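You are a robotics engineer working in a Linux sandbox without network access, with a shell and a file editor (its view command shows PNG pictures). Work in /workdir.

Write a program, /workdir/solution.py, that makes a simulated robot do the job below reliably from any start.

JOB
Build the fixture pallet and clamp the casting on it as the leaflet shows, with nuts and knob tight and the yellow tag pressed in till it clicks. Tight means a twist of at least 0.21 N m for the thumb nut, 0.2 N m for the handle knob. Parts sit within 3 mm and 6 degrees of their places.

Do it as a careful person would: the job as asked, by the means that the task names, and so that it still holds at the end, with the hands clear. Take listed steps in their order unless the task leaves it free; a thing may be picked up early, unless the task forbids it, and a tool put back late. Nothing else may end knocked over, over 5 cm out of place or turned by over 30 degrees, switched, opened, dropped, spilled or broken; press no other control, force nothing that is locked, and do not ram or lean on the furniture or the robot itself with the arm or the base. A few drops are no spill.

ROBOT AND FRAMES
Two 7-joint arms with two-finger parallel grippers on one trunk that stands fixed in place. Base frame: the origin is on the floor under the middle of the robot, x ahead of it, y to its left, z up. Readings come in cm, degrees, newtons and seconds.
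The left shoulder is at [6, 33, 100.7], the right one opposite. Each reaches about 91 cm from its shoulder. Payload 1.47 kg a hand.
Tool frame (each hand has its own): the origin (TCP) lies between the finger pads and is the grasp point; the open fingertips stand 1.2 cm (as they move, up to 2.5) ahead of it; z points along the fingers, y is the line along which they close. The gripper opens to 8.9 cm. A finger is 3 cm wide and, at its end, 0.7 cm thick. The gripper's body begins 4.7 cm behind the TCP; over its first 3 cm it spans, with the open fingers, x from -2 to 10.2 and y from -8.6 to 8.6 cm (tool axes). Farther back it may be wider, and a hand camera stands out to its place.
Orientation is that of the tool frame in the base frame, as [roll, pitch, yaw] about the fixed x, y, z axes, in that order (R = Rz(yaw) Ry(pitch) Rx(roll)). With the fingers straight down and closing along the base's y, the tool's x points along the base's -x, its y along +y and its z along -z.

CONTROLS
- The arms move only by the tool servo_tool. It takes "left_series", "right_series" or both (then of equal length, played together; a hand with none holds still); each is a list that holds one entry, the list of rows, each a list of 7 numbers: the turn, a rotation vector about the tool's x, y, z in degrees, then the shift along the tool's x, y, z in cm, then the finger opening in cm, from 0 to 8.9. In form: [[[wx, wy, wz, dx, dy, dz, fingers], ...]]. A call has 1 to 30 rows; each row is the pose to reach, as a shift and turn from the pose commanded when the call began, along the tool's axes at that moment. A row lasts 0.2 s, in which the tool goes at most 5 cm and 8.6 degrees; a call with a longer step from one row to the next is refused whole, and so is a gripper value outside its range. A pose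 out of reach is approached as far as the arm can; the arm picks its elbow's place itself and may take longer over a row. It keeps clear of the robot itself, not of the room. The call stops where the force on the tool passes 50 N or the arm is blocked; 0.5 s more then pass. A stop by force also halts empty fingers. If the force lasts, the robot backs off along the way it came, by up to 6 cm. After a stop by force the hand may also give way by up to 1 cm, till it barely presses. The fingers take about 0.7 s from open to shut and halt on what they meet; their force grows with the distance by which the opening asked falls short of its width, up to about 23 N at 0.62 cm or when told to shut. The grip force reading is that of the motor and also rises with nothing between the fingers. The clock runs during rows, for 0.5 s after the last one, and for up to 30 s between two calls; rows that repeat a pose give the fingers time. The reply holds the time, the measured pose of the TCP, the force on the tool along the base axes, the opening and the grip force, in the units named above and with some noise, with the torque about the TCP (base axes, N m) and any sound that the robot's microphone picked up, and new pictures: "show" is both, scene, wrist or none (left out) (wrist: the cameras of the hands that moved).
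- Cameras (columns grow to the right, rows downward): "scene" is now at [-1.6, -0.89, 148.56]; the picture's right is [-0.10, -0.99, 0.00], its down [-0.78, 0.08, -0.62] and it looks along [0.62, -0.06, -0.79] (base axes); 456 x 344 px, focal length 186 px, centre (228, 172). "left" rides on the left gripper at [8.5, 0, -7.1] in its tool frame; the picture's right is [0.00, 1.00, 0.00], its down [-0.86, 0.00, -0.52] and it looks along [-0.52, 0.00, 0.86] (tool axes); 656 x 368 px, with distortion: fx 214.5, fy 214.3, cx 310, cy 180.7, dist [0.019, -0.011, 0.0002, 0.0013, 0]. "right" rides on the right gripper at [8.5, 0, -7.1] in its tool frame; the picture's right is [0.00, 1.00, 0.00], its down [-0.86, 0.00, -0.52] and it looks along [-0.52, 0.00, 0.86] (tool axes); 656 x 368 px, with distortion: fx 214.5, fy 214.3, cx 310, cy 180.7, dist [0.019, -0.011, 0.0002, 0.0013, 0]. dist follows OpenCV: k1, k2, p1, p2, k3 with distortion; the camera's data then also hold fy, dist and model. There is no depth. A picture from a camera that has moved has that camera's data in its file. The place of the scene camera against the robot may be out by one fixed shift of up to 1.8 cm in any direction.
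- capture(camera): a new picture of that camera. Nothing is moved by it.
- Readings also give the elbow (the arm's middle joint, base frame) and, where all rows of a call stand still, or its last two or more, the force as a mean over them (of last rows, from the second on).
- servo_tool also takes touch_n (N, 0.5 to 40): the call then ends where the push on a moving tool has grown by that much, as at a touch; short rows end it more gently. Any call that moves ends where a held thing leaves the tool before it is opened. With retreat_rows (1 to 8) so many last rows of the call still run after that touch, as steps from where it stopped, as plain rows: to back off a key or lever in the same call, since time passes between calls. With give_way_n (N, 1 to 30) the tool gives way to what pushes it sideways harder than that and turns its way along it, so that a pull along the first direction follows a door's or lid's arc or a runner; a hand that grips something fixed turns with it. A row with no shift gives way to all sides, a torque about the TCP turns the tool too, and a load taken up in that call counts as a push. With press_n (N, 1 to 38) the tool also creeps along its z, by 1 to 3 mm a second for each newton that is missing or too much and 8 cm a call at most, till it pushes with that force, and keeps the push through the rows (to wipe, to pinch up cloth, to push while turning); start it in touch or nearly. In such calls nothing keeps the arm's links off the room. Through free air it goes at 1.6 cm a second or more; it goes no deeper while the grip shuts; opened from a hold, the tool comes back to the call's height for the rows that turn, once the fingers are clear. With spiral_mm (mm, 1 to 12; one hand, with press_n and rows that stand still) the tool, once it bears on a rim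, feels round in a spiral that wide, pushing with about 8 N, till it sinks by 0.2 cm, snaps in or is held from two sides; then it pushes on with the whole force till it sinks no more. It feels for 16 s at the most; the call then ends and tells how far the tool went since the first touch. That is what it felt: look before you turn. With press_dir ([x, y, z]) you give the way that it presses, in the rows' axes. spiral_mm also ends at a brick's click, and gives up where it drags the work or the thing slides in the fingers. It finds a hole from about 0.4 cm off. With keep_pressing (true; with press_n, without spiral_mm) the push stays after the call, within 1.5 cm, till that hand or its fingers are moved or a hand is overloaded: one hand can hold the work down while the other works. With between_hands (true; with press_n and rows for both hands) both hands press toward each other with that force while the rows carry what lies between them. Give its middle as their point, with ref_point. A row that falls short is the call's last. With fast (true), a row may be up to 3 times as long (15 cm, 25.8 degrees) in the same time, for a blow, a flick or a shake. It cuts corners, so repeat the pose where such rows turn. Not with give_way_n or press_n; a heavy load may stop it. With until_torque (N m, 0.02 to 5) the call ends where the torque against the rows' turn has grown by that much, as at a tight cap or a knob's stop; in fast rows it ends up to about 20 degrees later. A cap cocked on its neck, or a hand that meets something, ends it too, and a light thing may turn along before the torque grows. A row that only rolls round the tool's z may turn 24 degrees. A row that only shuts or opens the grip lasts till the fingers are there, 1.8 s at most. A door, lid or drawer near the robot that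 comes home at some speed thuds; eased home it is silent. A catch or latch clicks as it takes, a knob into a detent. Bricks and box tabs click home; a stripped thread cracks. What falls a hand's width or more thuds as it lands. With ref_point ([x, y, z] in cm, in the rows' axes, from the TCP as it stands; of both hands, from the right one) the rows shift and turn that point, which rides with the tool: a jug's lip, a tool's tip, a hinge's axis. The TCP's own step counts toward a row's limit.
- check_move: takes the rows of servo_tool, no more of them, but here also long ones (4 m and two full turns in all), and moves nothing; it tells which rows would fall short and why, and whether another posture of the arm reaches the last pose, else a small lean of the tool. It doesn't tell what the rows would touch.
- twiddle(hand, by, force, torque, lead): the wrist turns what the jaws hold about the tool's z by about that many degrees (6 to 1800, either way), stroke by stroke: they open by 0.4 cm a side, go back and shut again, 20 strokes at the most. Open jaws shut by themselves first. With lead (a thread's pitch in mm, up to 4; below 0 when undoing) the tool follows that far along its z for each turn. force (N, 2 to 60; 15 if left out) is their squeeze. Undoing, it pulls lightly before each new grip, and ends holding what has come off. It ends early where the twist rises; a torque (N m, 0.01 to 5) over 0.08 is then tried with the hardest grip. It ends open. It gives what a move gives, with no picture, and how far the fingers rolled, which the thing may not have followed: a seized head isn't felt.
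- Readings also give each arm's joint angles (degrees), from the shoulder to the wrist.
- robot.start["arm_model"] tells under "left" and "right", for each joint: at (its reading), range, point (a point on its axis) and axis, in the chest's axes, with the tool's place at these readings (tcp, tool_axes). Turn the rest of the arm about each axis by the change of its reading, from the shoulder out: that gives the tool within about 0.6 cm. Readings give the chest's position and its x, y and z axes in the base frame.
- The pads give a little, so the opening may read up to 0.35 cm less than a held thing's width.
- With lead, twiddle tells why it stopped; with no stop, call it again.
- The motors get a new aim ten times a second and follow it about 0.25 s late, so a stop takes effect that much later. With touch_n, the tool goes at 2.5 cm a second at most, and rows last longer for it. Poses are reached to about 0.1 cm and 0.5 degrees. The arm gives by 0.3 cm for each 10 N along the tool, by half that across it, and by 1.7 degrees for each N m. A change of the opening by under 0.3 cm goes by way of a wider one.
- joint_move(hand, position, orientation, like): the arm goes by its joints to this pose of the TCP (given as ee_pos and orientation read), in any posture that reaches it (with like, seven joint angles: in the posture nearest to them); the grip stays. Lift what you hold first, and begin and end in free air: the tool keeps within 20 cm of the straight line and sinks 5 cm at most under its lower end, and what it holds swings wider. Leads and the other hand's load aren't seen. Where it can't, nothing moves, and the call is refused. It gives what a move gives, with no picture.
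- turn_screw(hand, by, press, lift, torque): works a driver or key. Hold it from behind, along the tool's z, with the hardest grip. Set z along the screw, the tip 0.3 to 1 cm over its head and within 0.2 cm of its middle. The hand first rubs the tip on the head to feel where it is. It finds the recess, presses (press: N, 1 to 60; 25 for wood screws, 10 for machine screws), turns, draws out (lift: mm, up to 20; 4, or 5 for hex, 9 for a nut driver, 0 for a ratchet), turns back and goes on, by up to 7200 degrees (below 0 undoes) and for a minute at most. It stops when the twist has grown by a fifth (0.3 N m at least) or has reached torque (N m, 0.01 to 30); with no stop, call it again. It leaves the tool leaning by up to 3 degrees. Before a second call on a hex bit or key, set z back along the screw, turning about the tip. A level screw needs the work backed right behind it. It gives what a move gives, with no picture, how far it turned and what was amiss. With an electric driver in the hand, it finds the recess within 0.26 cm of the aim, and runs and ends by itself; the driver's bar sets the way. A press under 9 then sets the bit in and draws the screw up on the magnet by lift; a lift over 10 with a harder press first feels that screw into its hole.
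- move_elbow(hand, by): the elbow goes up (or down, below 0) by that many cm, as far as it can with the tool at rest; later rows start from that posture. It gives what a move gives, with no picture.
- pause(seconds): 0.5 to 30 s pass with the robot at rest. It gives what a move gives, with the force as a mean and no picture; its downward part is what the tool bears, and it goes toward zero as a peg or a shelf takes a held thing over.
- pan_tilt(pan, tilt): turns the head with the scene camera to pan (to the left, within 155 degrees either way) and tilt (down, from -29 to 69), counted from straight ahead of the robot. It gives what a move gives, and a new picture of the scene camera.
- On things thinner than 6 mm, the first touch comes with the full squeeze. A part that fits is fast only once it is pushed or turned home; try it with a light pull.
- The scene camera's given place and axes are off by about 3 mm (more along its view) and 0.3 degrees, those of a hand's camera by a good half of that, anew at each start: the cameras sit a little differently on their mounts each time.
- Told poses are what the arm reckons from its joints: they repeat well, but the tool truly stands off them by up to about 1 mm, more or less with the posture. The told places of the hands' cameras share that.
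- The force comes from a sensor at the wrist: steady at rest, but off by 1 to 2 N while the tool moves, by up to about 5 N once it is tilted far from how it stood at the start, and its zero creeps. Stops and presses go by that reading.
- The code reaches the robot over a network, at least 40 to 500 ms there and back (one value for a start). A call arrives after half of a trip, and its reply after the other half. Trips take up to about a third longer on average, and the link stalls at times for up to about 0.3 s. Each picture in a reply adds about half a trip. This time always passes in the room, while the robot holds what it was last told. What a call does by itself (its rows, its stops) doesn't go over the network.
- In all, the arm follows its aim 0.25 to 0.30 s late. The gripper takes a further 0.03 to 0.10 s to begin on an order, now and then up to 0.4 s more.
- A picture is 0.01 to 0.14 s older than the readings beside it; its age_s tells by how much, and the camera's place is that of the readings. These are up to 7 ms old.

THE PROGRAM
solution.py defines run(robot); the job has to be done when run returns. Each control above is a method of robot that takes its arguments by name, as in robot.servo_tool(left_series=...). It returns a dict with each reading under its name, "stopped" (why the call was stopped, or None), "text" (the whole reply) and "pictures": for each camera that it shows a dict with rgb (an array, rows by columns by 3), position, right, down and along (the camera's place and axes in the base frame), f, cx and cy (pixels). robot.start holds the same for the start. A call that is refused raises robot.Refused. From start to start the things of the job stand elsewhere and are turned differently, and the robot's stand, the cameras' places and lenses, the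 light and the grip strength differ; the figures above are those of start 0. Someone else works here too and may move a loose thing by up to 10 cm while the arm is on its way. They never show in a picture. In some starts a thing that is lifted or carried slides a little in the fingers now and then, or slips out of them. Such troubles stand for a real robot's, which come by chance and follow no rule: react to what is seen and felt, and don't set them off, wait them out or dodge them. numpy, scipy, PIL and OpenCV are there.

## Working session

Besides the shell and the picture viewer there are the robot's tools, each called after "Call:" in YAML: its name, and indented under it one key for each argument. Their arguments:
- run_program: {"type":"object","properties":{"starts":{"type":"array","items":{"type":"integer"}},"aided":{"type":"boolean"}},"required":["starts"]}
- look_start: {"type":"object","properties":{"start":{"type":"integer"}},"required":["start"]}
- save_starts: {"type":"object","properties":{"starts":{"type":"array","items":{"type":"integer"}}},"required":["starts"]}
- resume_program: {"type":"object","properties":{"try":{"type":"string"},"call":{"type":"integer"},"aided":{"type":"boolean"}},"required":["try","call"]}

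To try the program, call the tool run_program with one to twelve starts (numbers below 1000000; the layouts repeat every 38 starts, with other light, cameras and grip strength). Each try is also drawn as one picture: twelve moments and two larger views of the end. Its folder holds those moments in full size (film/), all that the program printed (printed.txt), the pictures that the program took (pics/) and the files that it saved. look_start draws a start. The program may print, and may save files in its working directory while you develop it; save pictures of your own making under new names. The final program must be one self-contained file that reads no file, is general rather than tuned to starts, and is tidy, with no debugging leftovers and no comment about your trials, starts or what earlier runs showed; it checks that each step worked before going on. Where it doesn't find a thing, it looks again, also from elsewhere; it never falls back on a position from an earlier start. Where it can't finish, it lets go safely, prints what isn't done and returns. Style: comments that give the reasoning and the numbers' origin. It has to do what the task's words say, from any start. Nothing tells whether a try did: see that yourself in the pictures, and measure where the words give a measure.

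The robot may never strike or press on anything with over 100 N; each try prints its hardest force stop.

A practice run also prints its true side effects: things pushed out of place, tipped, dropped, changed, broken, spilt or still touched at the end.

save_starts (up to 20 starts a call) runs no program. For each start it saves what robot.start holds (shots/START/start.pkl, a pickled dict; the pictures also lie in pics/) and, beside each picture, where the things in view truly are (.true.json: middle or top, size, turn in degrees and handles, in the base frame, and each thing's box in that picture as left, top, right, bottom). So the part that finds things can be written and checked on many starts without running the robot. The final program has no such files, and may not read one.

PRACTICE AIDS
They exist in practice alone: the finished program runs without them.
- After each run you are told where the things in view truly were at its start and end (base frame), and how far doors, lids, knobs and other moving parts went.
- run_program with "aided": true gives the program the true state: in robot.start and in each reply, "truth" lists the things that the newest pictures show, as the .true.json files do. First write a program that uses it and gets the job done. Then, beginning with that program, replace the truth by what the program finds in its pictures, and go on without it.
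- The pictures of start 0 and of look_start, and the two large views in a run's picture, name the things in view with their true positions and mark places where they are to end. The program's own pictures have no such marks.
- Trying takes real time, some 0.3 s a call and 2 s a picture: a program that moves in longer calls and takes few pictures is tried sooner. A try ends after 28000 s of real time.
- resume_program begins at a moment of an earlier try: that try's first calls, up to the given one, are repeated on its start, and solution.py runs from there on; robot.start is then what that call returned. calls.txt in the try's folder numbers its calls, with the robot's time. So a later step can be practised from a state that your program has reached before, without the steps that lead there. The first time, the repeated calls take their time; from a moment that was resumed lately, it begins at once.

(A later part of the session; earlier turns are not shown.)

```bash
cd /workdir && cat src/5_find.py
```

```text
# ---------------------------------------------------------------- the table and what lies on it

# The studs in the pallet's frame: x, y and the height of the tip over the plate.
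CENTRE_STUD, HANDLE_STUD = np.array([0, 0, 8.45]), np.array([-15.2, 0, 2.75])
CLAMP_STUDS = np.array([[9.5, 7.55, 11.55], [-9.5, -7.55, 11.55]])
DOWELS = np.array([[-15.2, 3.2, 0.9], [-15.2, -3.2, 0.9]])
TONGUE = -0.3           # the top of the pallet's tongue against the plate
CELL = 0.2              # of the height map

UPRIGHT, LYING, ON_SIDE, INVERTED = np.eye(3), turn(Y * 90), turn(X * 90), turn(X * 180)
# How each part can rest: its axes, and the turn about the vertical after which it looks the same (0: any turn).
RESTS = {
    POST: [(UPRIGHT, 0), (LYING, 360), (INVERTED, 0)],
    TAG: [(UPRIGHT, 0), (INVERTED, 0), (LYING, 360)],
    DATUM: [(UPRIGHT, 0), (LYING, 360)],
    PILLAR: [(UPRIGHT, 0), (LYING, 180)],
    SPIGOT: [(UPRIGHT, 0), (INVERTED, 0)],
    NUT: [(UPRIGHT, 0), (LYING, 360), (INVERTED, 0)],
    BLOCK: [(UPRIGHT, 180), (ON_SIDE, 180)],
    KNOB: [(UPRIGHT, 0), (INVERTED, 0), (LYING, 360)],
    SLEEVE: [(UPRIGHT, 0), (LYING, 180)],
    CASTING: [(UPRIGHT, 36)],
    FINGER: [(UPRIGHT, 360), (ON_SIDE, 360)],
    WASHER: [(UPRIGHT, 0)],
}


# The merit that a part usually exceeds when it is fitted in the right attitude.
SURE = {POST: 0.5, TAG: 0.55, DATUM: 0.5, PILLAR: 0.7, SPIGOT: 0.65, NUT: 0.58, BLOCK: 0.6, KNOB: 0.42, SLEEVE: 0.55,
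        CASTING: 0.65, FINGER: 0.62, WASHER: 0.7}
INVENTORY = [POST] * 4 + [NUT] * 3 + [SLEEVE, FINGER, WASHER] * 2 + [TAG, DATUM, PILLAR, SPIGOT, BLOCK, KNOB, CASTING]


class Thing:
    def __init__(self, shape, T=None, merit=0.0):
        self.shape, self.pose, self.merit = shape, T, merit
        self.leaning = self.checked = self.placed = False

    @property
    def place(self):
        return self.pose[:3, 3]


class World:
    """What is known of the table: the pallet, the rack, the leaflet and the parts."""

    def __init__(self, pallet):
        self.pallet, self.rack, self.leaflet = pallet, None, None
        self.things = [Thing(shape) for shape in INVENTORY]

    def on_pallet(self, point):
        return apply(self.pallet, [point])[0]

    def others(self, thing=None):
        return [other for other in self.things if other.pose is not None and other is not thing]

    def on_rack(self, places):
        return apply(self.rack, np.pad(places, ((0, 0), (0, 1))))

    def on_table(self, points, margin=0):
        """The table runs from 24.5 before the pallet's middle and 60 to either side; the leaflet closes it off."""
        x, y, _ = np.moveaxis(apply(inverse(self.pallet), points), -1, 0)
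        inside = (x > margin - 24.5) & (x < 32) & (abs(y) < 60 - margin)
        if self.leaflet is not None:
            q = apply(inverse(self.leaflet), points)
            inside &= (q[..., 2] > margin) | (abs(q[..., 1]) > 21 + margin)
        return inside

    def floor(self, points):
        """The height of the table, rack or pallet under points."""
        x, y, _ = np.moveaxis(apply(inverse(self.pallet), points), -1, 0)
        height = np.where((abs(x) < 12.5) & (abs(y) < 8.75), PLATE,
                          np.where((abs(x + 15) < 2.7) & (abs(y) < 4.6), PLATE + TONGUE, TABLE))
        if self.rack is not None:
            q = apply(inverse(self.rack), points)
            height = np.where((abs(q[..., 0]) < 15.5) & (abs(q[..., 1]) < 13.5), TABLE + 1.6, height)
        return height

    def gap(self, shape, poses):
        """How far the part hangs over what is under it (below 0: sinks in). Stems and washers may be in the rack."""
        points = apply(poses, shape.surface[::2] * (0.9, 0.9, 1))
        gap = (points[..., 2] - self.floor(points)).min(-1)
        if self.rack is not None:
            local = apply(inverse(self.rack), poses[:, :3, 3])[:, None, :2]
            upright = poses[:, 2, 2] > 0.97
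            if shape in (POST, TAG, DATUM):
                gap += (shape.solids[0][1] - shape.low) * (upright & (np.linalg.norm(local - RACK_HOLES, axis=2).min(1) < 0.6))
            if shape is WASHER:     # the pins have a collar 0.8 high
                gap -= 0.8 * (np.linalg.norm(local - RACK_PINS, axis=2).min(1) < 0.6)
        return gap

    def settled(self, shape, poses):
        return pose(poses[:, :3, 3] - np.outer(self.gap(shape, poses), Z), poses[:, :3, :3])

    def find_rack(self, views):
        places = grid(span(-25, 25, 2), span(-55, 55, 2), [TABLE + 0.8 - PLATE])
        poses = self.pallet @ pose(places)
        start = poses[match(RACK, poses, views, 3, 4)[1].argmax()]
        start, _ = fit(RACK, start, views, (2, 2, 0, 0, 0, 5))
        self.rack, score = fit(RACK, start, views, (0.4, 0.4, 0, 0, 0, 1.5))
        if score < 0.25:
            self.rack = None
        return self.rack is not None

    def find_leaflet(self, views, scene):
        """It stands behind the pallet, leaning back by 30 degrees; the head sees all of it, the hands its foot."""
        sheet = spin(Y, -60) @ pose((15.9, 0, 0))
        starts = grid(span(12, 34, 1), span(-36, 36, 1.5), span(-20, 20, 4))
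        poses = self.pallet @ pose(np.c_[starts[:, :2], np.full(len(starts), TABLE - PLATE)],
                                   turn(np.outer(starts[:, 2], Z))) @ sheet
        best = poses[np.argsort(-merit(LEAFLET, poses, [scene], 1.5, 2))[:200]]
        start = best[merit(LEAFLET, best, views + [scene], 3, 2).argmax()]
        self.leaflet, score = fit(LEAFLET, start, views + [scene], (1, 1.2, 0, 0, 0, 3), rounds=9)
        return score

    def studs(self):
        return apply(self.pallet, np.vstack([CENTRE_STUD, HANDLE_STUD, CLAMP_STUDS, DOWELS]))

    def heights(self, without=()):
        """A map of the top of everything; cell (i, j) lies at x = i CELL, y = j CELL - 100."""
        top = np.full((int(130 / CELL), int(200 / CELL)), TABLE, np.float32)

        def cover(points, height):
            outline = cv2.convexHull(np.round((points[:, 1::-1] + (100, 0)) / CELL).astype(np.int32))
            x, y, w, h = cv2.boundingRect(outline)
            patch = top[max(y, 0):y + h, max(x, 0):x + w]
            mask = np.zeros(patch.shape, np.uint8)
            if mask.size:
                cv2.fillConvexPoly(mask, outline - np.int32([max(x, 0), max(y, 0)]), 1)
                patch[mask > 0] = np.maximum(patch[mask > 0], height)

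        cover(apply(self.pallet, grid((-12.5, 12.5), (-8.75, 8.75), [0])), PLATE)
        cover(apply(self.pallet, grid((-17.7, 0), (-4.6, 4.6), [0])), PLATE + TONGUE)
        cover(apply(self.pallet, grid((-18.5, 15), (-10, 10), [0])), TABLE + 1.8)      # the rail under it
        for sign in (1, -1):        # what stands on the neighbouring tables
            cover(apply(self.pallet, grid((-25, 50), (70 * sign, 80 * sign), [0])), TABLE + 22)
        for x, y, z in self.studs():
            cover(circle(0.4, 0, 8, x, y), z)
        if self.rack is not None:
            cover(apply(self.rack, grid((-15.5, 15.5), (-13.5, 13.5), [0])), TABLE + 1.6)
            for x, y in RACK_PINS:
                cover(apply(self.rack, circle(0.4, 0, 8, x, y)), TABLE + (2.9 if x < 0 else 5.0))
        if self.leaflet is not None:
            for up in span(-15.5, 15.5, 1.0):       # in strips, with 0.5 to spare and the stand behind
                strip = apply(self.leaflet, grid([up], (-21.5, 21.5), [0.5]))
                cover(np.vstack([strip, strip + 12 * unit(self.leaflet[:3, 0] * (1, 1, 0))]), strip[0, 2] + 0.9)
        for thing in self.things:
            if thing.pose is None or thing in without:
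                continue
            if thing.shape is CASTING:
                for a in range(0, 360, 6):
                    cover(apply(thing.pose @ spin(Z, a), grid((9.0, 10.1), (-0.6, 0.6), [1.7])), thing.place[2] + 1.7)
                for x, y, _ in LUGS:
                    cover(apply(thing.pose, circle(0.65, 1.7, 8, x, y)), thing.place[2] + 1.7)
                cover(apply(thing.pose, circle(9.1, 0, 40)), thing.place[2] - 0.4)
                continue
            for size, low, high in thing.shape.solids + ([(0.87, 1, 2.7)] if thing.shape.ball else []):
                points = apply(thing.pose, grid((-size[0], size[0]), (-size[1], size[1]), (low, high)) if np.ndim(size)
                               else np.vstack([circle(size, low, 16), circle(size, high, 16)]))
                cover(points, points[:, 2].max())
        return top

    def hide(self, views, others):
        """Marks in the views what the tall ones among the other parts cover."""
        bodies = [apply(thing.pose, thing.shape.surface[::3]) for thing in others if thing.shape is not CASTING]
        bodies = [points for points in bodies if points[:, 2].max() > TABLE + 4]
        for view in views:
            view.hide(bodies)

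    def possible(self, shape, poses, others):
        """Which poses lie on the table and clear of the studs, of the other parts and of the rack's and pallet's sides."""
        points = apply(poses, shape.inside[::2])
        clear = self.on_table(points, 0.3) & (points[..., 2] > self.floor(points) - 0.1)
        for other in others:
            if np.linalg.norm(poses[:, :3, 3] - other.place, axis=1).min() < shape.radius + other.shape.radius + 1:
                local = apply(inverse(other.pose), points)
                clear &= ~other.shape.holds(local, 0.15)
                if other.shape is CASTING:      # something may have fallen into it, but not into its wall
                    clear &= (abs(np.hypot(local[..., 0], local[..., 1]) - 9.6) > 1.3) | (local[..., 2] < -3)
        pins = self.studs()[:4, :2]
        if self.rack is not None and shape not in (WASHER, SLEEVE):
            pins = np.vstack([pins, self.on_rack(RACK_PINS)[:, :2]])
        apart_by = np.linalg.norm(poses[:, None, :2, 3] - pins, axis=2).min(1)
        return clear.all(1) & ((apart_by > 0.9) | (poses[:, 2, 3] > PLATE + 3))

    def refine(self, shape, start, views, slack=0.4, leaning=False):
        """Fits a part near start: resting as it is there or, if leaning, in any attitude that touches the floor."""
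        views = nearest(views, start[:3, 3])
        if not views:
            return start, -1.0
        swing = np.degrees(slack / shape.radius) * 1.2
        if leaning:
            return fit(shape, start, views, (slack, slack, slack, swing, swing, 0 if shape.round else swing),
                       start[:3, :3], rounds=9, cost=lambda T: 0.4 * np.maximum(abs(self.gap(shape, T)) - 0.15, 0))
        still = shape.round and abs(start[2, 2]) > 0.99
        for _ in range(2):      # once more if it turns out to stand on something else
            T, score = fit(shape, start, views, (slack, slack, 0, 0, 0, 0 if still else swing))
            start = self.settled(shape, T[None])[0]
            if abs(start[2, 3] - T[2, 3]) < 0.1:
                return T, score
        return T, score - 0.1

    def sure(self, thing):
        """Whether a thing fits well, and is not a small one so near an edge that it may be leaning on it."""
        edge = np.ptp(self.floor(apply(thing.pose, thing.shape.surface * 1.35))) > 0.5
        return thing.merit > SURE[thing.shape] and not (edge and thing.shape in (NUT, TAG, FINGER))

    def lean(self, thing, views):
        """Tries whether a part that fits poorly at rest fits better leaning, as against the rack's edge."""
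        shape = thing.shape
        views = nearest(views, thing.place)
        poses = pose(thing.place + RANDOM.normal(0, 0.5, (2500, 3)), Rotation.random(2500, RANDOM).as_matrix())
        poses = self.settled(shape, poses)
        poses = poses[np.argsort(-merit(shape, poses, views, 1.5, 2))]
        starts = [thing.pose] + list(poses[:3])
        T, score = max((self.refine(shape, start, views, 0.3, True) for start in starts), key=lambda r: r[1])
        # Chance alone gains a little from a slight lean.
        if score > thing.merit + (0.15 if abs(T[2, :3] if shape is FINGER else T[2, 2]).max() > 0.97 else 0.05):
            thing.pose, thing.merit, thing.leaning = T, score - 0.05, True

    def search(self, shape, views, others, near=None, radius=14, rests=None, count=3):
        """Candidates for a part, best first, from a sweep over the ways it can rest at every free place."""
        step = 1.0 if shape.radius > 4 and shape.colour != 'steel' else 0.6
        places = apply(self.pallet, grid(span(-25, 32, step), span(-60, 60, step), [TABLE - PLATE]))
        places = places[self.on_table(places) & (near is None or np.linalg.norm(places[:, :2] - near[:2], axis=1) < radius)]
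        places[:, 2] = self.floor(places)
        found = []
        for axes, period in rests or RESTS[shape]:
            middles = places - Z * (shape.surface @ axes.T)[:, 2].min()
            if self.rack is not None and axes is UPRIGHT and shape in (WASHER, SLEEVE, POST, TAG, DATUM):
                fixtures = self.on_rack(RACK_PINS if shape in (WASHER, SLEEVE) else RACK_HOLES)
                middles = np.vstack([middles, self.settled(shape, pose(fixtures))[:, :3, 3]])
            yaws = turn(np.outer(np.arange(0, period or 1, min(20, 50 / shape.radius)), Z)) @ axes
            # Of a standing steel part only the top shows well.
            spots = middles + Z * (shape.high if shape.colour == 'steel' and not period else 0)
            poses = pose(middles[promising(shape, spots, views, 1500 if period > 40 else 5000)][:, None], yaws[:1])
            if shape is CASTING:    # its rings tell where it is; only then do the lugs tell its turn
                poses = poses[np.argsort(-merit(shape, poses[:, 0], views, 3, 4))[:20]]
            poses = pose(poses[..., :3, 3], yaws).reshape(-1, 4, 4)
            poses = poses[self.possible(shape, poses, others)] if len(poses) else poses
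            if not len(poses):
                continue
            poses = poses[np.argsort(-merit(shape, poses, views, 3, 4))[:1500]]
            poses = poses[np.argsort(-merit(shape, poses, views, 1.5, 2))]
            for _ in range(count):
                if len(poses):
                    thing = Thing(shape, *self.refine(shape, poses[0], views))
                    if period == 360 and thing.merit > 0.2:     # the sweep is too coarse to tell the ends apart
                        other = Thing(shape, *self.refine(shape, end_for_end(shape, thing.pose), views))
                        thing = max(thing, other, key=lambda t: t.merit)
                    if self.possible(shape, thing.pose[None], others)[0]:
                        found.append(thing)
                    poses = poses[np.linalg.norm(poses[:, :2, 3] - poses[0, :2, 3], axis=1) > 1.5]
        return sorted(found, key=lambda thing: -thing.merit)

    def identify(self, wanted, views, near=None, radius=14):
        """Gives poses to the wanted things, as far as the views show them.

        Parts that are easily told go first, since each takes its place from the rest. Standing posts hide much,
        so they come early; lying ones are hard to see and come late.
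        """
        for thing in wanted:
            thing.pose, thing.merit, thing.checked = None, 0.0, False
        order = [CASTING], [BLOCK], [SPIGOT], [PILLAR], [SLEEVE], [WASHER], [DATUM], [POST], [FINGER], [NUT, TAG], [POST], [KNOB]
        for i, kinds in enumerate(order):
            early = kinds in order[i + 1:]
            group = [thing for thing in wanted if thing.shape in kinds and thing.pose is None]
            if not group:
                continue
            others = self.others()
            shapes = [shape for shape in kinds if any(thing.shape is shape for thing in group)]
            self.hide(views, others)
            found = []
            for stage in ['upright'] + ([] if early else ['fallen', 'leaning']):
                for shape in shapes:
                    rests = RESTS[shape][:1] if stage == 'upright' else RESTS[shape][1:]
                    if stage != 'leaning' and rests:
                        found += self.search(shape, views, others, near, radius, rests, len(group) + 2)
                if stage == 'leaning':
                    for thing in apart(found)[:len(group) + 1]:
                        if thing.shape in (PILLAR, FINGER, NUT, TAG, WASHER, DATUM) and thing.merit > -0.1 and not self.sure(thing):
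                            for twin in [Thing(shape, thing.pose, -1.0) for shape in shapes if shape is not thing.shape] + [thing]:
                                self.lean(twin, views)
                                found.append(twin)
                best = apart(found, [thing.shape for thing in group])
                if sum(map(self.sure, best)) == len(group):
                    break
            for thing in group:
                mine = next((t for t in best if t.shape is thing.shape and t.merit > (0.9 if early else 0.45) * SURE[t.shape]), None)
                if mine:
                    best.remove(mine)
                    thing.pose, thing.merit, thing.leaning = mine.pose, mine.merit, mine.leaning


def apart(candidates, shapes=None):
    """The best candidates that don't overlap; with shapes, one for each entry at the most."""
    kept, shapes = [], shapes and list(shapes)
    for thing in sorted(candidates, key=lambda t: -t.merit / SURE[t.shape]):
        inside = apply(thing.pose, np.vstack([thing.shape.inside, [0, 0, 0]]))
        if (shapes is None or thing.shape in shapes) and \
                not any(k.shape.holds(apply(inverse(k.pose), inside), 0.2).mean() > 0.2 for k in kept):
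            kept.append(thing)
            if shapes is not None:
                shapes.remove(thing.shape)
    return kept


def end_for_end(shape, T):
    """The same lying part with its ends swapped, its main body staying where it is."""
    middle = pose(Z * np.mean(shape.solids[0][1:]))
    body = T @ middle
    return pose(body[:3, 3], turn(Z * 180) @ body[:3, :3]) @ inverse(middle)


def nearest(views, place, count=4):
    return sorted((v for v in views if v.sees(place)[0]), key=lambda v: np.linalg.norm(v.eye - place))[:count]


def promising(shape, middles, views, count):
    """Indices of the middles that are worth a closer look: of the part's colour, with edges round about."""
    sums = np.zeros((3, len(middles)))
    for view in views:
        shown = np.flatnonzero(view.sees(middles))
        if len(shown):
            u, v, _ = view.project(middles[shown])
            sums[:, shown] += sample(view.around(shape.colour), u[None], v[None])[0].T
    colour, busy = sums[:2] / (sums[2] + 0.01)
    if shape.radius > 4.2 and shape.colour == 'light':
        return np.flatnonzero(sums[2] > 0.5)
    order = np.argsort(-busy * colour)[:count]
    return order[colour[order] > 0.2]
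```

```bash
cd /workdir && cat src/6_arm.py src/7_plan.py
```

```text
# ---------------------------------------------------------------- the arms

SHOULDERS = {'left': np.array([6, 33, 100.7]), 'right': np.array([6, -33, 100.7])}
DOWN = np.diag([-1., 1., -1.])      # the tool pointing straight down
OPEN = 8.9


class Mishap(Exception):
    """Something went wrong that looking again and another try may mend."""


def posture(side, T):
    """For tool poses, with the elbow up: the wrist's distance from the shoulder, its bend and its roll.

    The lengths are those of robot.start['arm_model']: upper arm 35.1, forearm 29.8 (cranked by 12.7 degrees),
    and the tool 24.7 ahead of the wrist and 7.6 beside it.
    """
    z = T[..., :3, 2]
    flange = T[..., :3, 3] - 24.7 * z - SHOULDERS[side]
    beside = unit((flange + 20 * z) * (1, 1, 0))
    for _ in range(6):
        wrist = flange - 7.6 * beside
        distance = np.linalg.norm(wrist, axis=-1, keepdims=True)
        corner = np.arccos(np.clip((35.1 ** 2 + distance ** 2 - 29.8 ** 2) / (2 * 35.1 * distance), -1, 1))
        slope = np.arcsin(wrist[..., 2:] / distance) - corner - np.radians(12.7)
        forearm = unit(wrist * (1, 1, 0)) * np.cos(slope) + Z * np.sin(slope)
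        beside = unit(forearm - np.sum(forearm * z, -1, keepdims=True) * z)
    return distance[..., 0], angle(forearm, z), bearing(np.einsum('...i,...ij->...j', beside, T[..., :3, :3]))


def strain(side, T):
    """0 for easy tool poses, rising towards the stretched arm, the straight wrist and the roll's stops; inf beyond."""
    distance, bend, roll = posture(side, T)
    behind = T[..., 0, 3] - 24.7 * T[..., 0, 2]      # how far the wrist stays from the trunk
    possible = (distance < 63) & (distance > 17) & (bend > 18) & (bend < 150) & (abs(roll) < 166) & (behind > 20)
    cost = 1.5 * ramp(distance, 58, 63) ** 2 + ramp(-bend, -38, -18) ** 2 + 0.5 * ramp(abs(roll), 130, 166) ** 2 \
        + ramp(-distance, -24, -17) + ramp(-behind, -26, -20)
    return np.where(possible, cost, np.inf)


def reaching(side, place, lean, roll):
    """Tool axes that lean outwards from the shoulder; at a roll of 0 the camera is on the far side."""
    outwards = bearing(place - SHOULDERS[side])
    return turn(Z * outwards) @ turn(np.multiply.outer(lean, -Y)) @ turn(np.multiply.outer(np.add(roll, 180), Z)) @ DOWN


def raised(T, by):
    return pose(T[..., :3, 3] + np.multiply.outer(by, Z), T[..., :3, :3])


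def difference(a, b):
    """The distance and the angle between poses."""
    cosine = (np.sum(a[..., :3, :3] * b[..., :3, :3], (-1, -2)) - 1) / 2
    return np.linalg.norm(a[..., :3, 3] - b[..., :3, 3], axis=-1), np.degrees(np.arccos(np.clip(cosine, -1, 1)))


def paced(waypoints, step=4.5, swing=8.0, ease=True):
    """One pose a row along the waypoints, at most step and swing apart; with ease it starts and ends slowly."""
    waypoints = np.array(waypoints)
    distance, turned = difference(waypoints[:-1], waypoints[1:])
    times = np.r_[0, np.cumsum(np.maximum(distance / step, turned / swing) + 1e-6)]
    shares = np.ones(int(np.ceil(times[-1] + (1.2 if ease and times[-1] > 0.4 else 0))))
    shares[[0, -1]] = 0.4 if ease else 1
    when = np.minimum(np.cumsum(shares) / shares.sum() * times[-1], times[-1])
    places = np.transpose([np.interp(when, times, waypoints[:, i, 3]) for i in range(3)])
    return pose(places, Slerp(times, Rotation.from_matrix(waypoints[:, :3, :3]))(when).as_matrix())


def follow(paths, **options):
    """Moves arms together, each along its poses, in as few calls as the limits on rows allow."""
    length = max(map(len, paths.values()))
    paths = {arm: np.concatenate([path, path[[-1] * (length - len(path))]]) for arm, path in paths.items()}
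    show, done = options.pop('show', 'none'), 0
    while done < length:
        rows = {arm: arm.rows(path[done:done + 30]) for arm, path in paths.items()}
        # Towards half a turn, rotation vectors run faster than the tool turns.
        steps = np.max([np.linalg.norm(np.diff(r[:, :3], axis=0), axis=1) for r in rows.values()], 0)
        count = 1 + np.argmax(np.r_[steps, 9] > 8.5)
        reply = next(iter(paths)).robot.servo_tool(
            **{arm.side + '_series': [r[:count].tolist()] for arm, r in rows.items()},
            show=show if done + count == length else 'none', **options)
        for arm, path in paths.items():
            arm.read(reply)
            if not reply['stopped']:
                arm.aim = path[done + count - 1]
            elif 'touch_n' in options or 'until_torque' in options:     # the aim stays on the way, as far as the tool got
                way = paced([arm.aim, *path[done:done + count]], 0.02, 0.3, False)
                arm.aim = way[np.dot((1, 0.03), difference(way, arm.at)).argmin()]
            else:
                arm.aim = arm.at
        if reply['stopped']:
            break
        done += count
    return reply


class Arm:
    """at is the tool's measured pose and aim the pose last asked for; they differ where the tool bears on something."""

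    def __init__(self, robot, side):
        self.robot, self.side = robot, side
        self.mount, self.error = np.eye(4), np.zeros(3)     # from the calibration
        self.opening = OPEN
        self.held = self.hold = self.width = None           # the thing in the hand, its pose in the tool frame, the gap
        self.heard = ''
        self.read(robot.start)
        self.aim = self.at

    def read(self, reply):
        place, orientation, self.force, self.torque, self.gap, joints = (
            np.array(reply[f'{self.side}_{name}'], float)
            for name in ('ee_pos', 'orientation', 'force', 'torque', 'finger_gap', 'joint angles'))
        self.at = pose(place - self.error, Rotation.from_euler('xyz', orientation, degrees=True).as_matrix())
        self.roll = joints[6] if self.side == 'left' else -joints[6]
        self.reply = reply
        self.heard += ' '.join(line for line in reply['text'].lower().splitlines() if 'click' in line or 'crack' in line)

    def rows(self, poses):
        local = inverse(self.aim) @ poses
        return np.c_[turn_of(local[:, :3, :3]), local[:, :3, 3], np.full(len(poses), self.opening)]

    def view(self):
        """The picture of the last reply, or a new one."""
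        pictures = self.reply.get('pictures') or {}
        picture = pictures.get(self.side) or self.robot.capture(camera=self.side)['pictures'][self.side]
        view = View(picture, self.mount, float(self.gap))
        view.told[:3, 3] -= self.error
        return view

    def way_to(self, goal):
        """Poses about 2 cm apart from here to goal, turning the way round that the wrist's stops allow."""
        ends = np.array([self.at, goal])
        leans = align(-Z, ends[:, :3, 2])
        yaws = bearing((turn(-leans) @ ends[:, :3, :3] @ DOWN)[:, :, 0])
        swept = np.diff(bearing(ends[:, :3, 3] - SHOULDERS[self.side]))[0] + posture(self.side, goal)[2] - self.roll
        yaws[1] = yaws[0] + swept + wrap(yaws[1] - yaws[0] - swept)
        t = np.linspace(0, 1, 2 + int(max(difference(*ends)[0] / 2, abs(yaws[1] - yaws[0]) / 6, difference(*ends)[1] / 4)))
        mix = np.c_[1 - t, t]
        return pose(mix @ ends[:, :3, 3], turn(mix @ leans) @ turn(np.outer(mix @ yaws, Z)) @ DOWN)

    def line(self, goal, step=3.0, swing=8.0, **options):
        """Straight to goal, starting from the pose last asked for. Tells whether it was stopped."""
        return bool(follow({self: paced([self.aim, goal], step, swing, 'touch_n' not in options)}, **options)['stopped'])

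    def settle(self, goal):
        """In free air: brings the measured pose to goal. The servo scatters by 0.06 cm, so finer tries gain nothing."""
        for within in (0.05, 0.14, 0.2):
            distance, turned = difference(self.at, goal)
            self.aim = self.at
            if distance < within and turned < 7 * within:
                return
            if self.line(goal, 1.5, 4.0):
                raise Mishap(f'the {self.side} hand met something')
        if difference(self.at, goal)[0] > 0.25:
            raise Mishap(f'the {self.side} arm does not get there')

    def grip(self, opening, **options):
        self.opening = opening
        follow({self: np.array([self.aim])}, **options)

    def lower(self, height, force=5, step=0.3):
        """Lowers the tool to that height or till it bears on something; returns how far above the height it stays.

        The moving sensor gives false touches, and a chamfer first feels like a stop. So it goes on, from where it
        was pushed aside to, for as long as it gains depth.
        """
        for tries in range(8):
            before = self.at[2, 3]
            place = self.at[:2, 3] if tries else self.aim[:2, 3]
            stopped = self.line(pose((*place, height - 0.08), self.aim[:3, :3]), step, touch_n=force)
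            if not stopped or self.at[2, 3] < height + 0.1 or before - self.at[2, 3] < 0.06:
                break
        return self.at[2, 3] - height

    def swivel(self, middle, degrees, sink=0.0, pace=24.0, **options):
        """Turns the tool clockwise about the vertical through middle. Returns how far it got, and whether it was stopped."""
        start = self.aim
        if angle(start[:3, 2], -Z) < 0.7 and np.linalg.norm((start[:3, 3] - middle)[:2]) < 0.02 and not sink:
            # Rows that only roll may be three times as long as others.
            angles, roll = np.linspace(0, degrees, 1 + int(np.ceil(abs(degrees) / pace)))[1:], self.roll
            rows = [[0, 0, float(a), 0, 0, 0, self.opening] for a in angles]
            self.read(self.robot.servo_tool(**{self.side + '_series': [rows]}, **options))
            turned = roll - self.roll if self.reply['stopped'] else degrees
            self.aim = start @ spin(Z, turned)
        else:
            shares = np.linspace(0, 1, 1 + int(np.ceil(abs(degrees) / min(pace, 8))))[1:]
            path = pose(middle - np.outer(shares, sink * Z)) @ spin(Z, -degrees * shares) @ pose(-middle) @ start
            follow({self: path}, **options)
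            turned = degrees * shares[difference(path, self.aim)[1].argmin()]
        return turned, bool(self.reply['stopped'])


# ---------------------------------------------------------------- ways to hold and move a part

RIM = spin(Z, 18) @ pose((9.55, 0, 0)) @ spin(Z, -90)      # the casting's wall midway between two lugs, y pointing out
# Where the pads may press: a frame whose y is the closing line, the width there, and the stretch along its z.
HANDLES = {
    POST: [(pose(), 2.1, -1.7, 3.3)],
    TAG: [(pose(), 2.4, -0.25, 0.85)],
    DATUM: [(pose(), 1.8, -1.6, -0.1)],
    PILLAR: [(pose(), 3.55, -2.3, 2.3)],
    SPIGOT: [(pose(), 3.4, 0.25, 1.45), (pose(), 7.9, -1.45, -0.3)],
    NUT: [(pose(), 2.75, -0.2, 0.8)],
    BLOCK: [(pose(), 4.8, -1.1, 1.1)],
    KNOB: [(pose(), 2.7, -0.2, 1.15)],
    SLEEVE: [(pose(), 1.8, -4.45, 4.45)],
    CASTING: [(RIM, 1.6, -0.6, 1.7), (RIM @ spin(Z, 180), 1.6, -0.6, 1.7)],
    FINGER: [(spin(Z, a), 4.8 if a % 180 else 1.8, -0.5, 0.5) for a in (0, 90, 180, 270)],
    WASHER: [(pose(), 2.3, -0.25, 0.25)],
}
REVERSIBLE = (PILLAR, SLEEVE, WASHER, FINGER, BLOCK)       # the same either way up
SAGGING = RIM @ spin(X, -17) @ inverse(RIM)     # the casting hangs down by about 17 degrees from a grip on its rim
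CLEARANCE = 0.35    # between each open pad and the part, at the least; twice that where there is room
HOP = 2.5           # what it costs to put a part down and grip it anew, against a cost of about 1 for an awkward pose
SIDES = list(SHOULDERS)


@functools.cache
def hand_points(width, opening, step=2.6):
    """Points on the hand as it closes from opening to width: on the pads' edges, and step apart on the rest."""
    boxes = np.array([gripper_boxes(opening), gripper_boxes(width)])
    boxes = np.stack([boxes[:, :, 0].min(0), boxes[:, :, 1].max(0)], 1)
    pads = [p[(np.isclose(p, low) | np.isclose(p, high)).sum(1) > 1]
            for low, high in boxes[[0, 1, 2, 5, 6, 7]] for p in [box_points(low, high, 0.8)]]
    rest = [box_points(low, high, step * (1.3 if high[2] < -14 else 1)) for low, high in boxes[[3, 4, *range(8, len(boxes))]]]
    return [np.vstack(points).astype(np.float32) for points in (pads, rest)]


@functools.cache
def grips(shape):
    """All useful tool poses in the part's frame, with the width gripped and a cost that falls as the hold gets firmer.

    The tool may be pitched about the closing line, and the pads may sit off the middle to get by a neighbour.
    """
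    poses, widths, costs = [], [], []
    for frame, width, low, high in HANDLES[shape]:
        tip, half = fingertip(width), (high - low) / 2
        pitches = [0] if shape is CASTING else np.arange(-90, 91, 15) if shape in REVERSIBLE else np.arange(-180, 180, 15)
        asides = [0] if shape is CASTING else np.arange(-3, 4) * 0.6 if half > 2 else np.arange(-2, 3) * 0.5
        pitch, aside, depth = grid(pitches, asides, np.arange(min(0.1, 1.5 - half), max(1.4, half), 0.3 if half > 1 else 0.2)).T
        T = pose(Z * (low + half), turn(np.outer(pitch, Y)) @ DOWN) @ pose(np.c_[aside, 0 * aside, depth - tip])
        x, _, z = np.moveaxis(apply(inverse(T), np.outer(span(low, high, 0.05), Z)), -1, 0)
        inward = np.minimum.reduce([tip - z, 4.3 - tip + z, 1.6 - abs(x), 0.7 * (1.2 + tip - z - abs(x))])
        touching, safely = ((inward > margin).mean(1) * 2 * half for margin in (0.05, 0.4))
        T = frame @ T
        free = ~shape.holds(apply(T, np.vstack(hand_points(width + 0.5, width + 0.5))), 0.1).any(1)
        good = (touching >= min(1.3 * half, 1.6)) & (free | (shape is CASTING))
        poses += list(T[good])
        widths += [width] * good.sum()
        costs += list((2.4 * np.maximum(1 - (touching + safely) / 2 / min(2 * half, 3.4), 0) ** 1.5 + 0.35 * abs(aside))[good])
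    return np.array(poses), np.array(widths), np.array(costs)


def variants(shape, T):
    """The poses in which the part looks the same as at T. For a tilted round part one of them has its y level."""
    if shape.round:
        level = np.cross(Z, T[:3, 2]) if abs(T[2, 2]) < 0.9999 else np.cross(T[:3, 2], X)
        T = pose(T[:3, 3], np.transpose([np.cross(unit(level), T[:3, 2]), unit(level), T[:3, 2]]))
    poses = T @ spin(Z, np.arange(0, 360, 15 if shape.round else RESTS[shape][0][1]))
    return np.concatenate([poses, poses @ spin(X, 180)]) if shape in REVERSIBLE else poses


class Obstacles:
    """A height map. What clears it at a pose also clears it all the way straight up."""

    def __init__(self, heights):
        self.heights, self.widened = heights, {}

    def top(self, points, width):
        """The highest thing within width of each point."""
        if width not in self.widened:
            disc = cv2.getStructuringElement(cv2.MORPH_ELLIPSE, (2 * round(width / CELL) + 1,) * 2)
            self.widened[width] = cv2.dilate(self.heights, disc).ravel()
        i, j = (points[..., 0] / CELL + 0.5).astype(np.int32), (points[..., 1] / CELL + 100 / CELL + 0.5).astype(np.int32)
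        return self.widened[width].take(i * self.heights.shape[1] + j, mode='clip')

    def room(self, tools, points, width):
        points = apply(tools.astype(np.float32), points)
        return (points[..., 2] - self.top(points, width)).min(-1)

    def cost(self, tools, width):
        """0 where the hand has room to spare, more where it is tight, inf where it would touch."""
        cost = np.zeros(len(tools))
        pads, coarse = hand_points(width, width + 2 * CLEARANCE)
        fine = hand_points(width, width + 2 * CLEARANCE, 1.3)[1]
        # The room asked for sideways also bridges the gaps between the points.
        for few, spare, many, beside, below in ((pads, 0.8, pads, 0.2, 0.12), (coarse, 2.0, fine, 0.6, 0.4)):
            for chunk in np.array_split(np.flatnonzero(np.isfinite(cost)), len(cost) // 1000 + 1):
                tight = chunk[self.room(tools[chunk], few, spare) < below + 0.08]
                cost[tight] += np.where(self.room(tools[tight], few, beside) < below, np.inf, 0.4)
                tight = tight[np.isfinite(cost[tight])] if many is not few else tight[:0]
                cost[tight[self.room(tools[tight], many, beside) < below]] = np.inf
        return cost

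    def lifts(self, tools, opening, load=None):
        """By how much each pose has to rise for the hand and its load to travel freely.

        That is 2 cm clear all round, and always over a standing sleeve, in case something was moved unseen.
        """
        points = np.vstack(hand_points(opening, opening) + ([] if load is None else [load]))
        points = apply(tools, points)
        return np.maximum(np.maximum(self.top(points, 2.4), TABLE + 9) + 2 - points[..., 2], 0).max(-1)


def handling(shape, poses, obstacles, lift, usable=True):
    """What it costs [arm, pose, grip] to have the hand on a part at each of the poses, and lift higher up."""
    holds, widths, _ = grips(shape)
    upright, askew = -poses[:, 2, :3] @ holds[:, :3, 2].T, abs(poses[:, 2, :3] @ holds[:, :3, 1].T)
    # The hand comes straight down with a finger on either side, so the closing line has to be about level.
    p, g = np.nonzero((upright > np.cos(np.radians(62))) & (askew < 0.36) & usable)
    tools = poses[p] @ holds[g]
    cost = np.array([np.maximum(strain(side, tools), strain(side, raised(tools, lift))) for side in SIDES])
    cost += 0.7 * (angle(tools[:, :3, 2], -Z) / 45) ** 1.5 + 3 * askew[p, g]
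    for width in set(widths):
        some = np.flatnonzero(np.isfinite(cost).any(0) & (widths[g] == width))
        cost[:, some] += obstacles.cost(tools[some], width)
    table = np.full((2, len(poses), len(holds)), np.inf, np.float32)
    table[:, p, g] = cost
    return table


def room_to_turn(table):
    """For a table over a round part's variants: through how many of them each hold can go on clockwise."""
    free = np.isfinite(table)
    return np.cumprod([np.roll(free, k, 1) for k in range(table.shape[1])], 0).sum(0) - 1


class Plan:
    """One pick and place: which hand takes which thing how, and where it puts it."""

    def __init__(self, cost, thing, side, start, grip, goal, final):
        holds, widths, _ = grips(thing.shape)
        self.cost, self.thing, self.side, self.goal, self.final = cost, thing, side, goal, final
        self.grasp, self.hold, self.width = start @ holds[grip], inverse(holds[grip]), widths[grip]


class Planner:
    """Finds the cheapest way to bring a part to a seat, if need be by way of free spots where it is gripped anew."""

    def __init__(self, world, arms, shape, seat, lift, screwed=False):
        self.world, self.arms, self.shape = world, arms, shape
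        self.seat, self.lift, self.screwed = seat, lift, screwed
        if seat is not None:
            self.goals = variants(shape, seat)
            # The casting is level only if the hand leans by as much as it sags.
            sag = SAGGING if shape is CASTING else np.eye(4)
            self.at_goal = handling(shape, self.goals @ sag, Obstacles(world.heights()), lift)
            if screwed:     # the thread has to catch before the fingers can let go
                room = room_to_turn(self.at_goal)
                self.at_goal += np.where(room < 4, np.inf, 1.5 * np.maximum(1 - room / 16, 0))

    def at_start(self, thing):
        starts = variants(self.shape, thing.pose)
        table = handling(self.shape, starts, Obstacles(self.world.heights([thing])), 11)
        for k, side in enumerate(SIDES):    # other things being equal, the hand stays as it is
            p, g = np.nonzero(np.isfinite(table[k]))
            distance, turned = difference(starts[p] @ grips(self.shape)[0][g], self.arms[side].at)
            table[k, p, g] += 0.3 * ramp(turned, 0, 60) + turned / 900 + distance / 300
        return starts, table + grips(self.shape)[2]

    def direct(self, thing):
        starts, table = self.at_start(thing)
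        # A nut that was found leaning may sit askew in the fingers, and would then not take the thread.
        total = table + self.at_goal.min(1, keepdims=True) + (2 * HOP if thing.leaning and self.screwed else 0)
        k, p, g = np.unravel_index(total.argmin(), total.shape)
        return Plan(total.min(), thing, SIDES[k], starts[p], g, self.goals[self.at_goal[k, :, g].argmin()], True)

    def spots(self, thing, count=7):
        """Free level places for the part, spread out, that are easy for both arms."""
        world, obstacles = self.world, Obstacles(self.world.heights([thing]))
        places = apply(world.pallet, grid(span(-22, 15, 1.5), span(-50, 50, 1.5), [0]))
        places[:, 2] = world.floor(places)
        size = round(self.shape.radius + 0.8, 1)
        rims = places[:, None] + circle(size, 0, 8)
        good = world.on_table(places, size + 2) & (places[:, 2] < PLATE - 1) & (np.ptp(world.floor(rims), axis=1) < 0.1)
        good &= obstacles.top(places, size) < places[:, 2] + 0.1
        if world.rack is not None:
            good &= np.linalg.norm(places[:, None, :2] - world.on_rack(RACK_HOLES)[:, :2], axis=2).min(1) > size + 0.5
        if thing.pose is not None and self.seat is None:
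            good &= np.linalg.norm(places - thing.place, axis=1) > 10
        places = places[good]
        away = np.array([np.linalg.norm((places - shoulder)[:, :2], axis=1) for shoulder in SHOULDERS.values()])
        cost = ramp(away.max(0), 60, 90) * 3 + ramp(-away.min(0), -36, -24)
        cost += sum(0.4 * (obstacles.top(places, width) > places[:, 2] + 2) for width in (4.0, 6.0))
        chosen = []
        while len(chosen) < count and np.isfinite(cost).any():
            chosen.append(places[cost.argmin()])
            cost[np.linalg.norm(places - chosen[-1], axis=1) < 7] = np.inf
        return chosen, obstacles

    def roundabout(self, thing):
        """The first move of the best way with up to two stops; without a seat, just a move to a free spot."""
        shape, grip_costs = self.shape, grips(self.shape)[2]
        starts, table = self.at_start(thing)
        spots, obstacles = self.spots(thing)
        rests = [UPRIGHT] if shape not in (SLEEVE, POST, DATUM) or thing.pose[2, 2] > 0.9 else []
        if abs(thing.pose[2, 2]) < 0.9 or (thing.pose[2, 2] < 0 and shape not in REVERSIBLE) or shape in (POST, DATUM, SLEEVE):
            rests += [turn(Z * yaw) @ LYING for yaw in range(0, 360, 45) if shape.round and shape not in (SPIGOT, WASHER)]
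        stops = [variants(shape, raised(pose(spot, axes), -(shape.surface @ axes.T)[:, 2].min())) for spot in spots for axes in rests]
        if not stops or not np.isfinite(table).any():
            return Plan(np.inf, thing, SIDES[0], starts[0], 0, None, False)
        to_go = self.at_goal.min(1) if self.seat is not None else np.full((2, len(grip_costs)), np.inf)
        usable = np.isfinite(table).any((0, 1)) | np.isfinite(to_go).any(0)
        usable &= grip_costs <= np.percentile(grip_costs[usable], 60) + 0.2
        at_stops = handling(shape, np.concatenate(stops), obstacles, 11, usable).reshape(2, len(stops), len(starts), -1)
        best = at_stops.min(2)
        # Standing on a thin stem is shaky.
        extra = HOP + np.array([1.5 * (shape in (POST, DATUM, SLEEVE) and stop[0, 2, 2] > 0.9) for stop in stops])
        values = extra + (best + (to_go + grip_costs)[:, None]).min((0, 2)) if self.seat is not None else extra
        onward = (best + values[:, None]).min(1)
        values = np.minimum(values, extra + (best + (onward + grip_costs)[:, None]).min((0, 2)))
        onward = best + values[:, None]
        total = table + onward.min(1, keepdims=True)
        k, p, g = np.unravel_index(total.argmin(), total.shape)
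        stop = onward[k, :, g].argmin()
        return Plan(total.min(), thing, SIDES[k], starts[p], g, stops[stop][at_stops[k, stop, :, g].argmin()], False)

    def best(self, things):
        plans = [self.direct(thing) for thing in things] if self.seat is not None else []
        if min([plan.cost for plan in plans] + [np.inf]) > HOP + 2:
            plans += [self.roundabout(thing) for thing in things]
        return min(plans, key=lambda plan: plan.cost)
```

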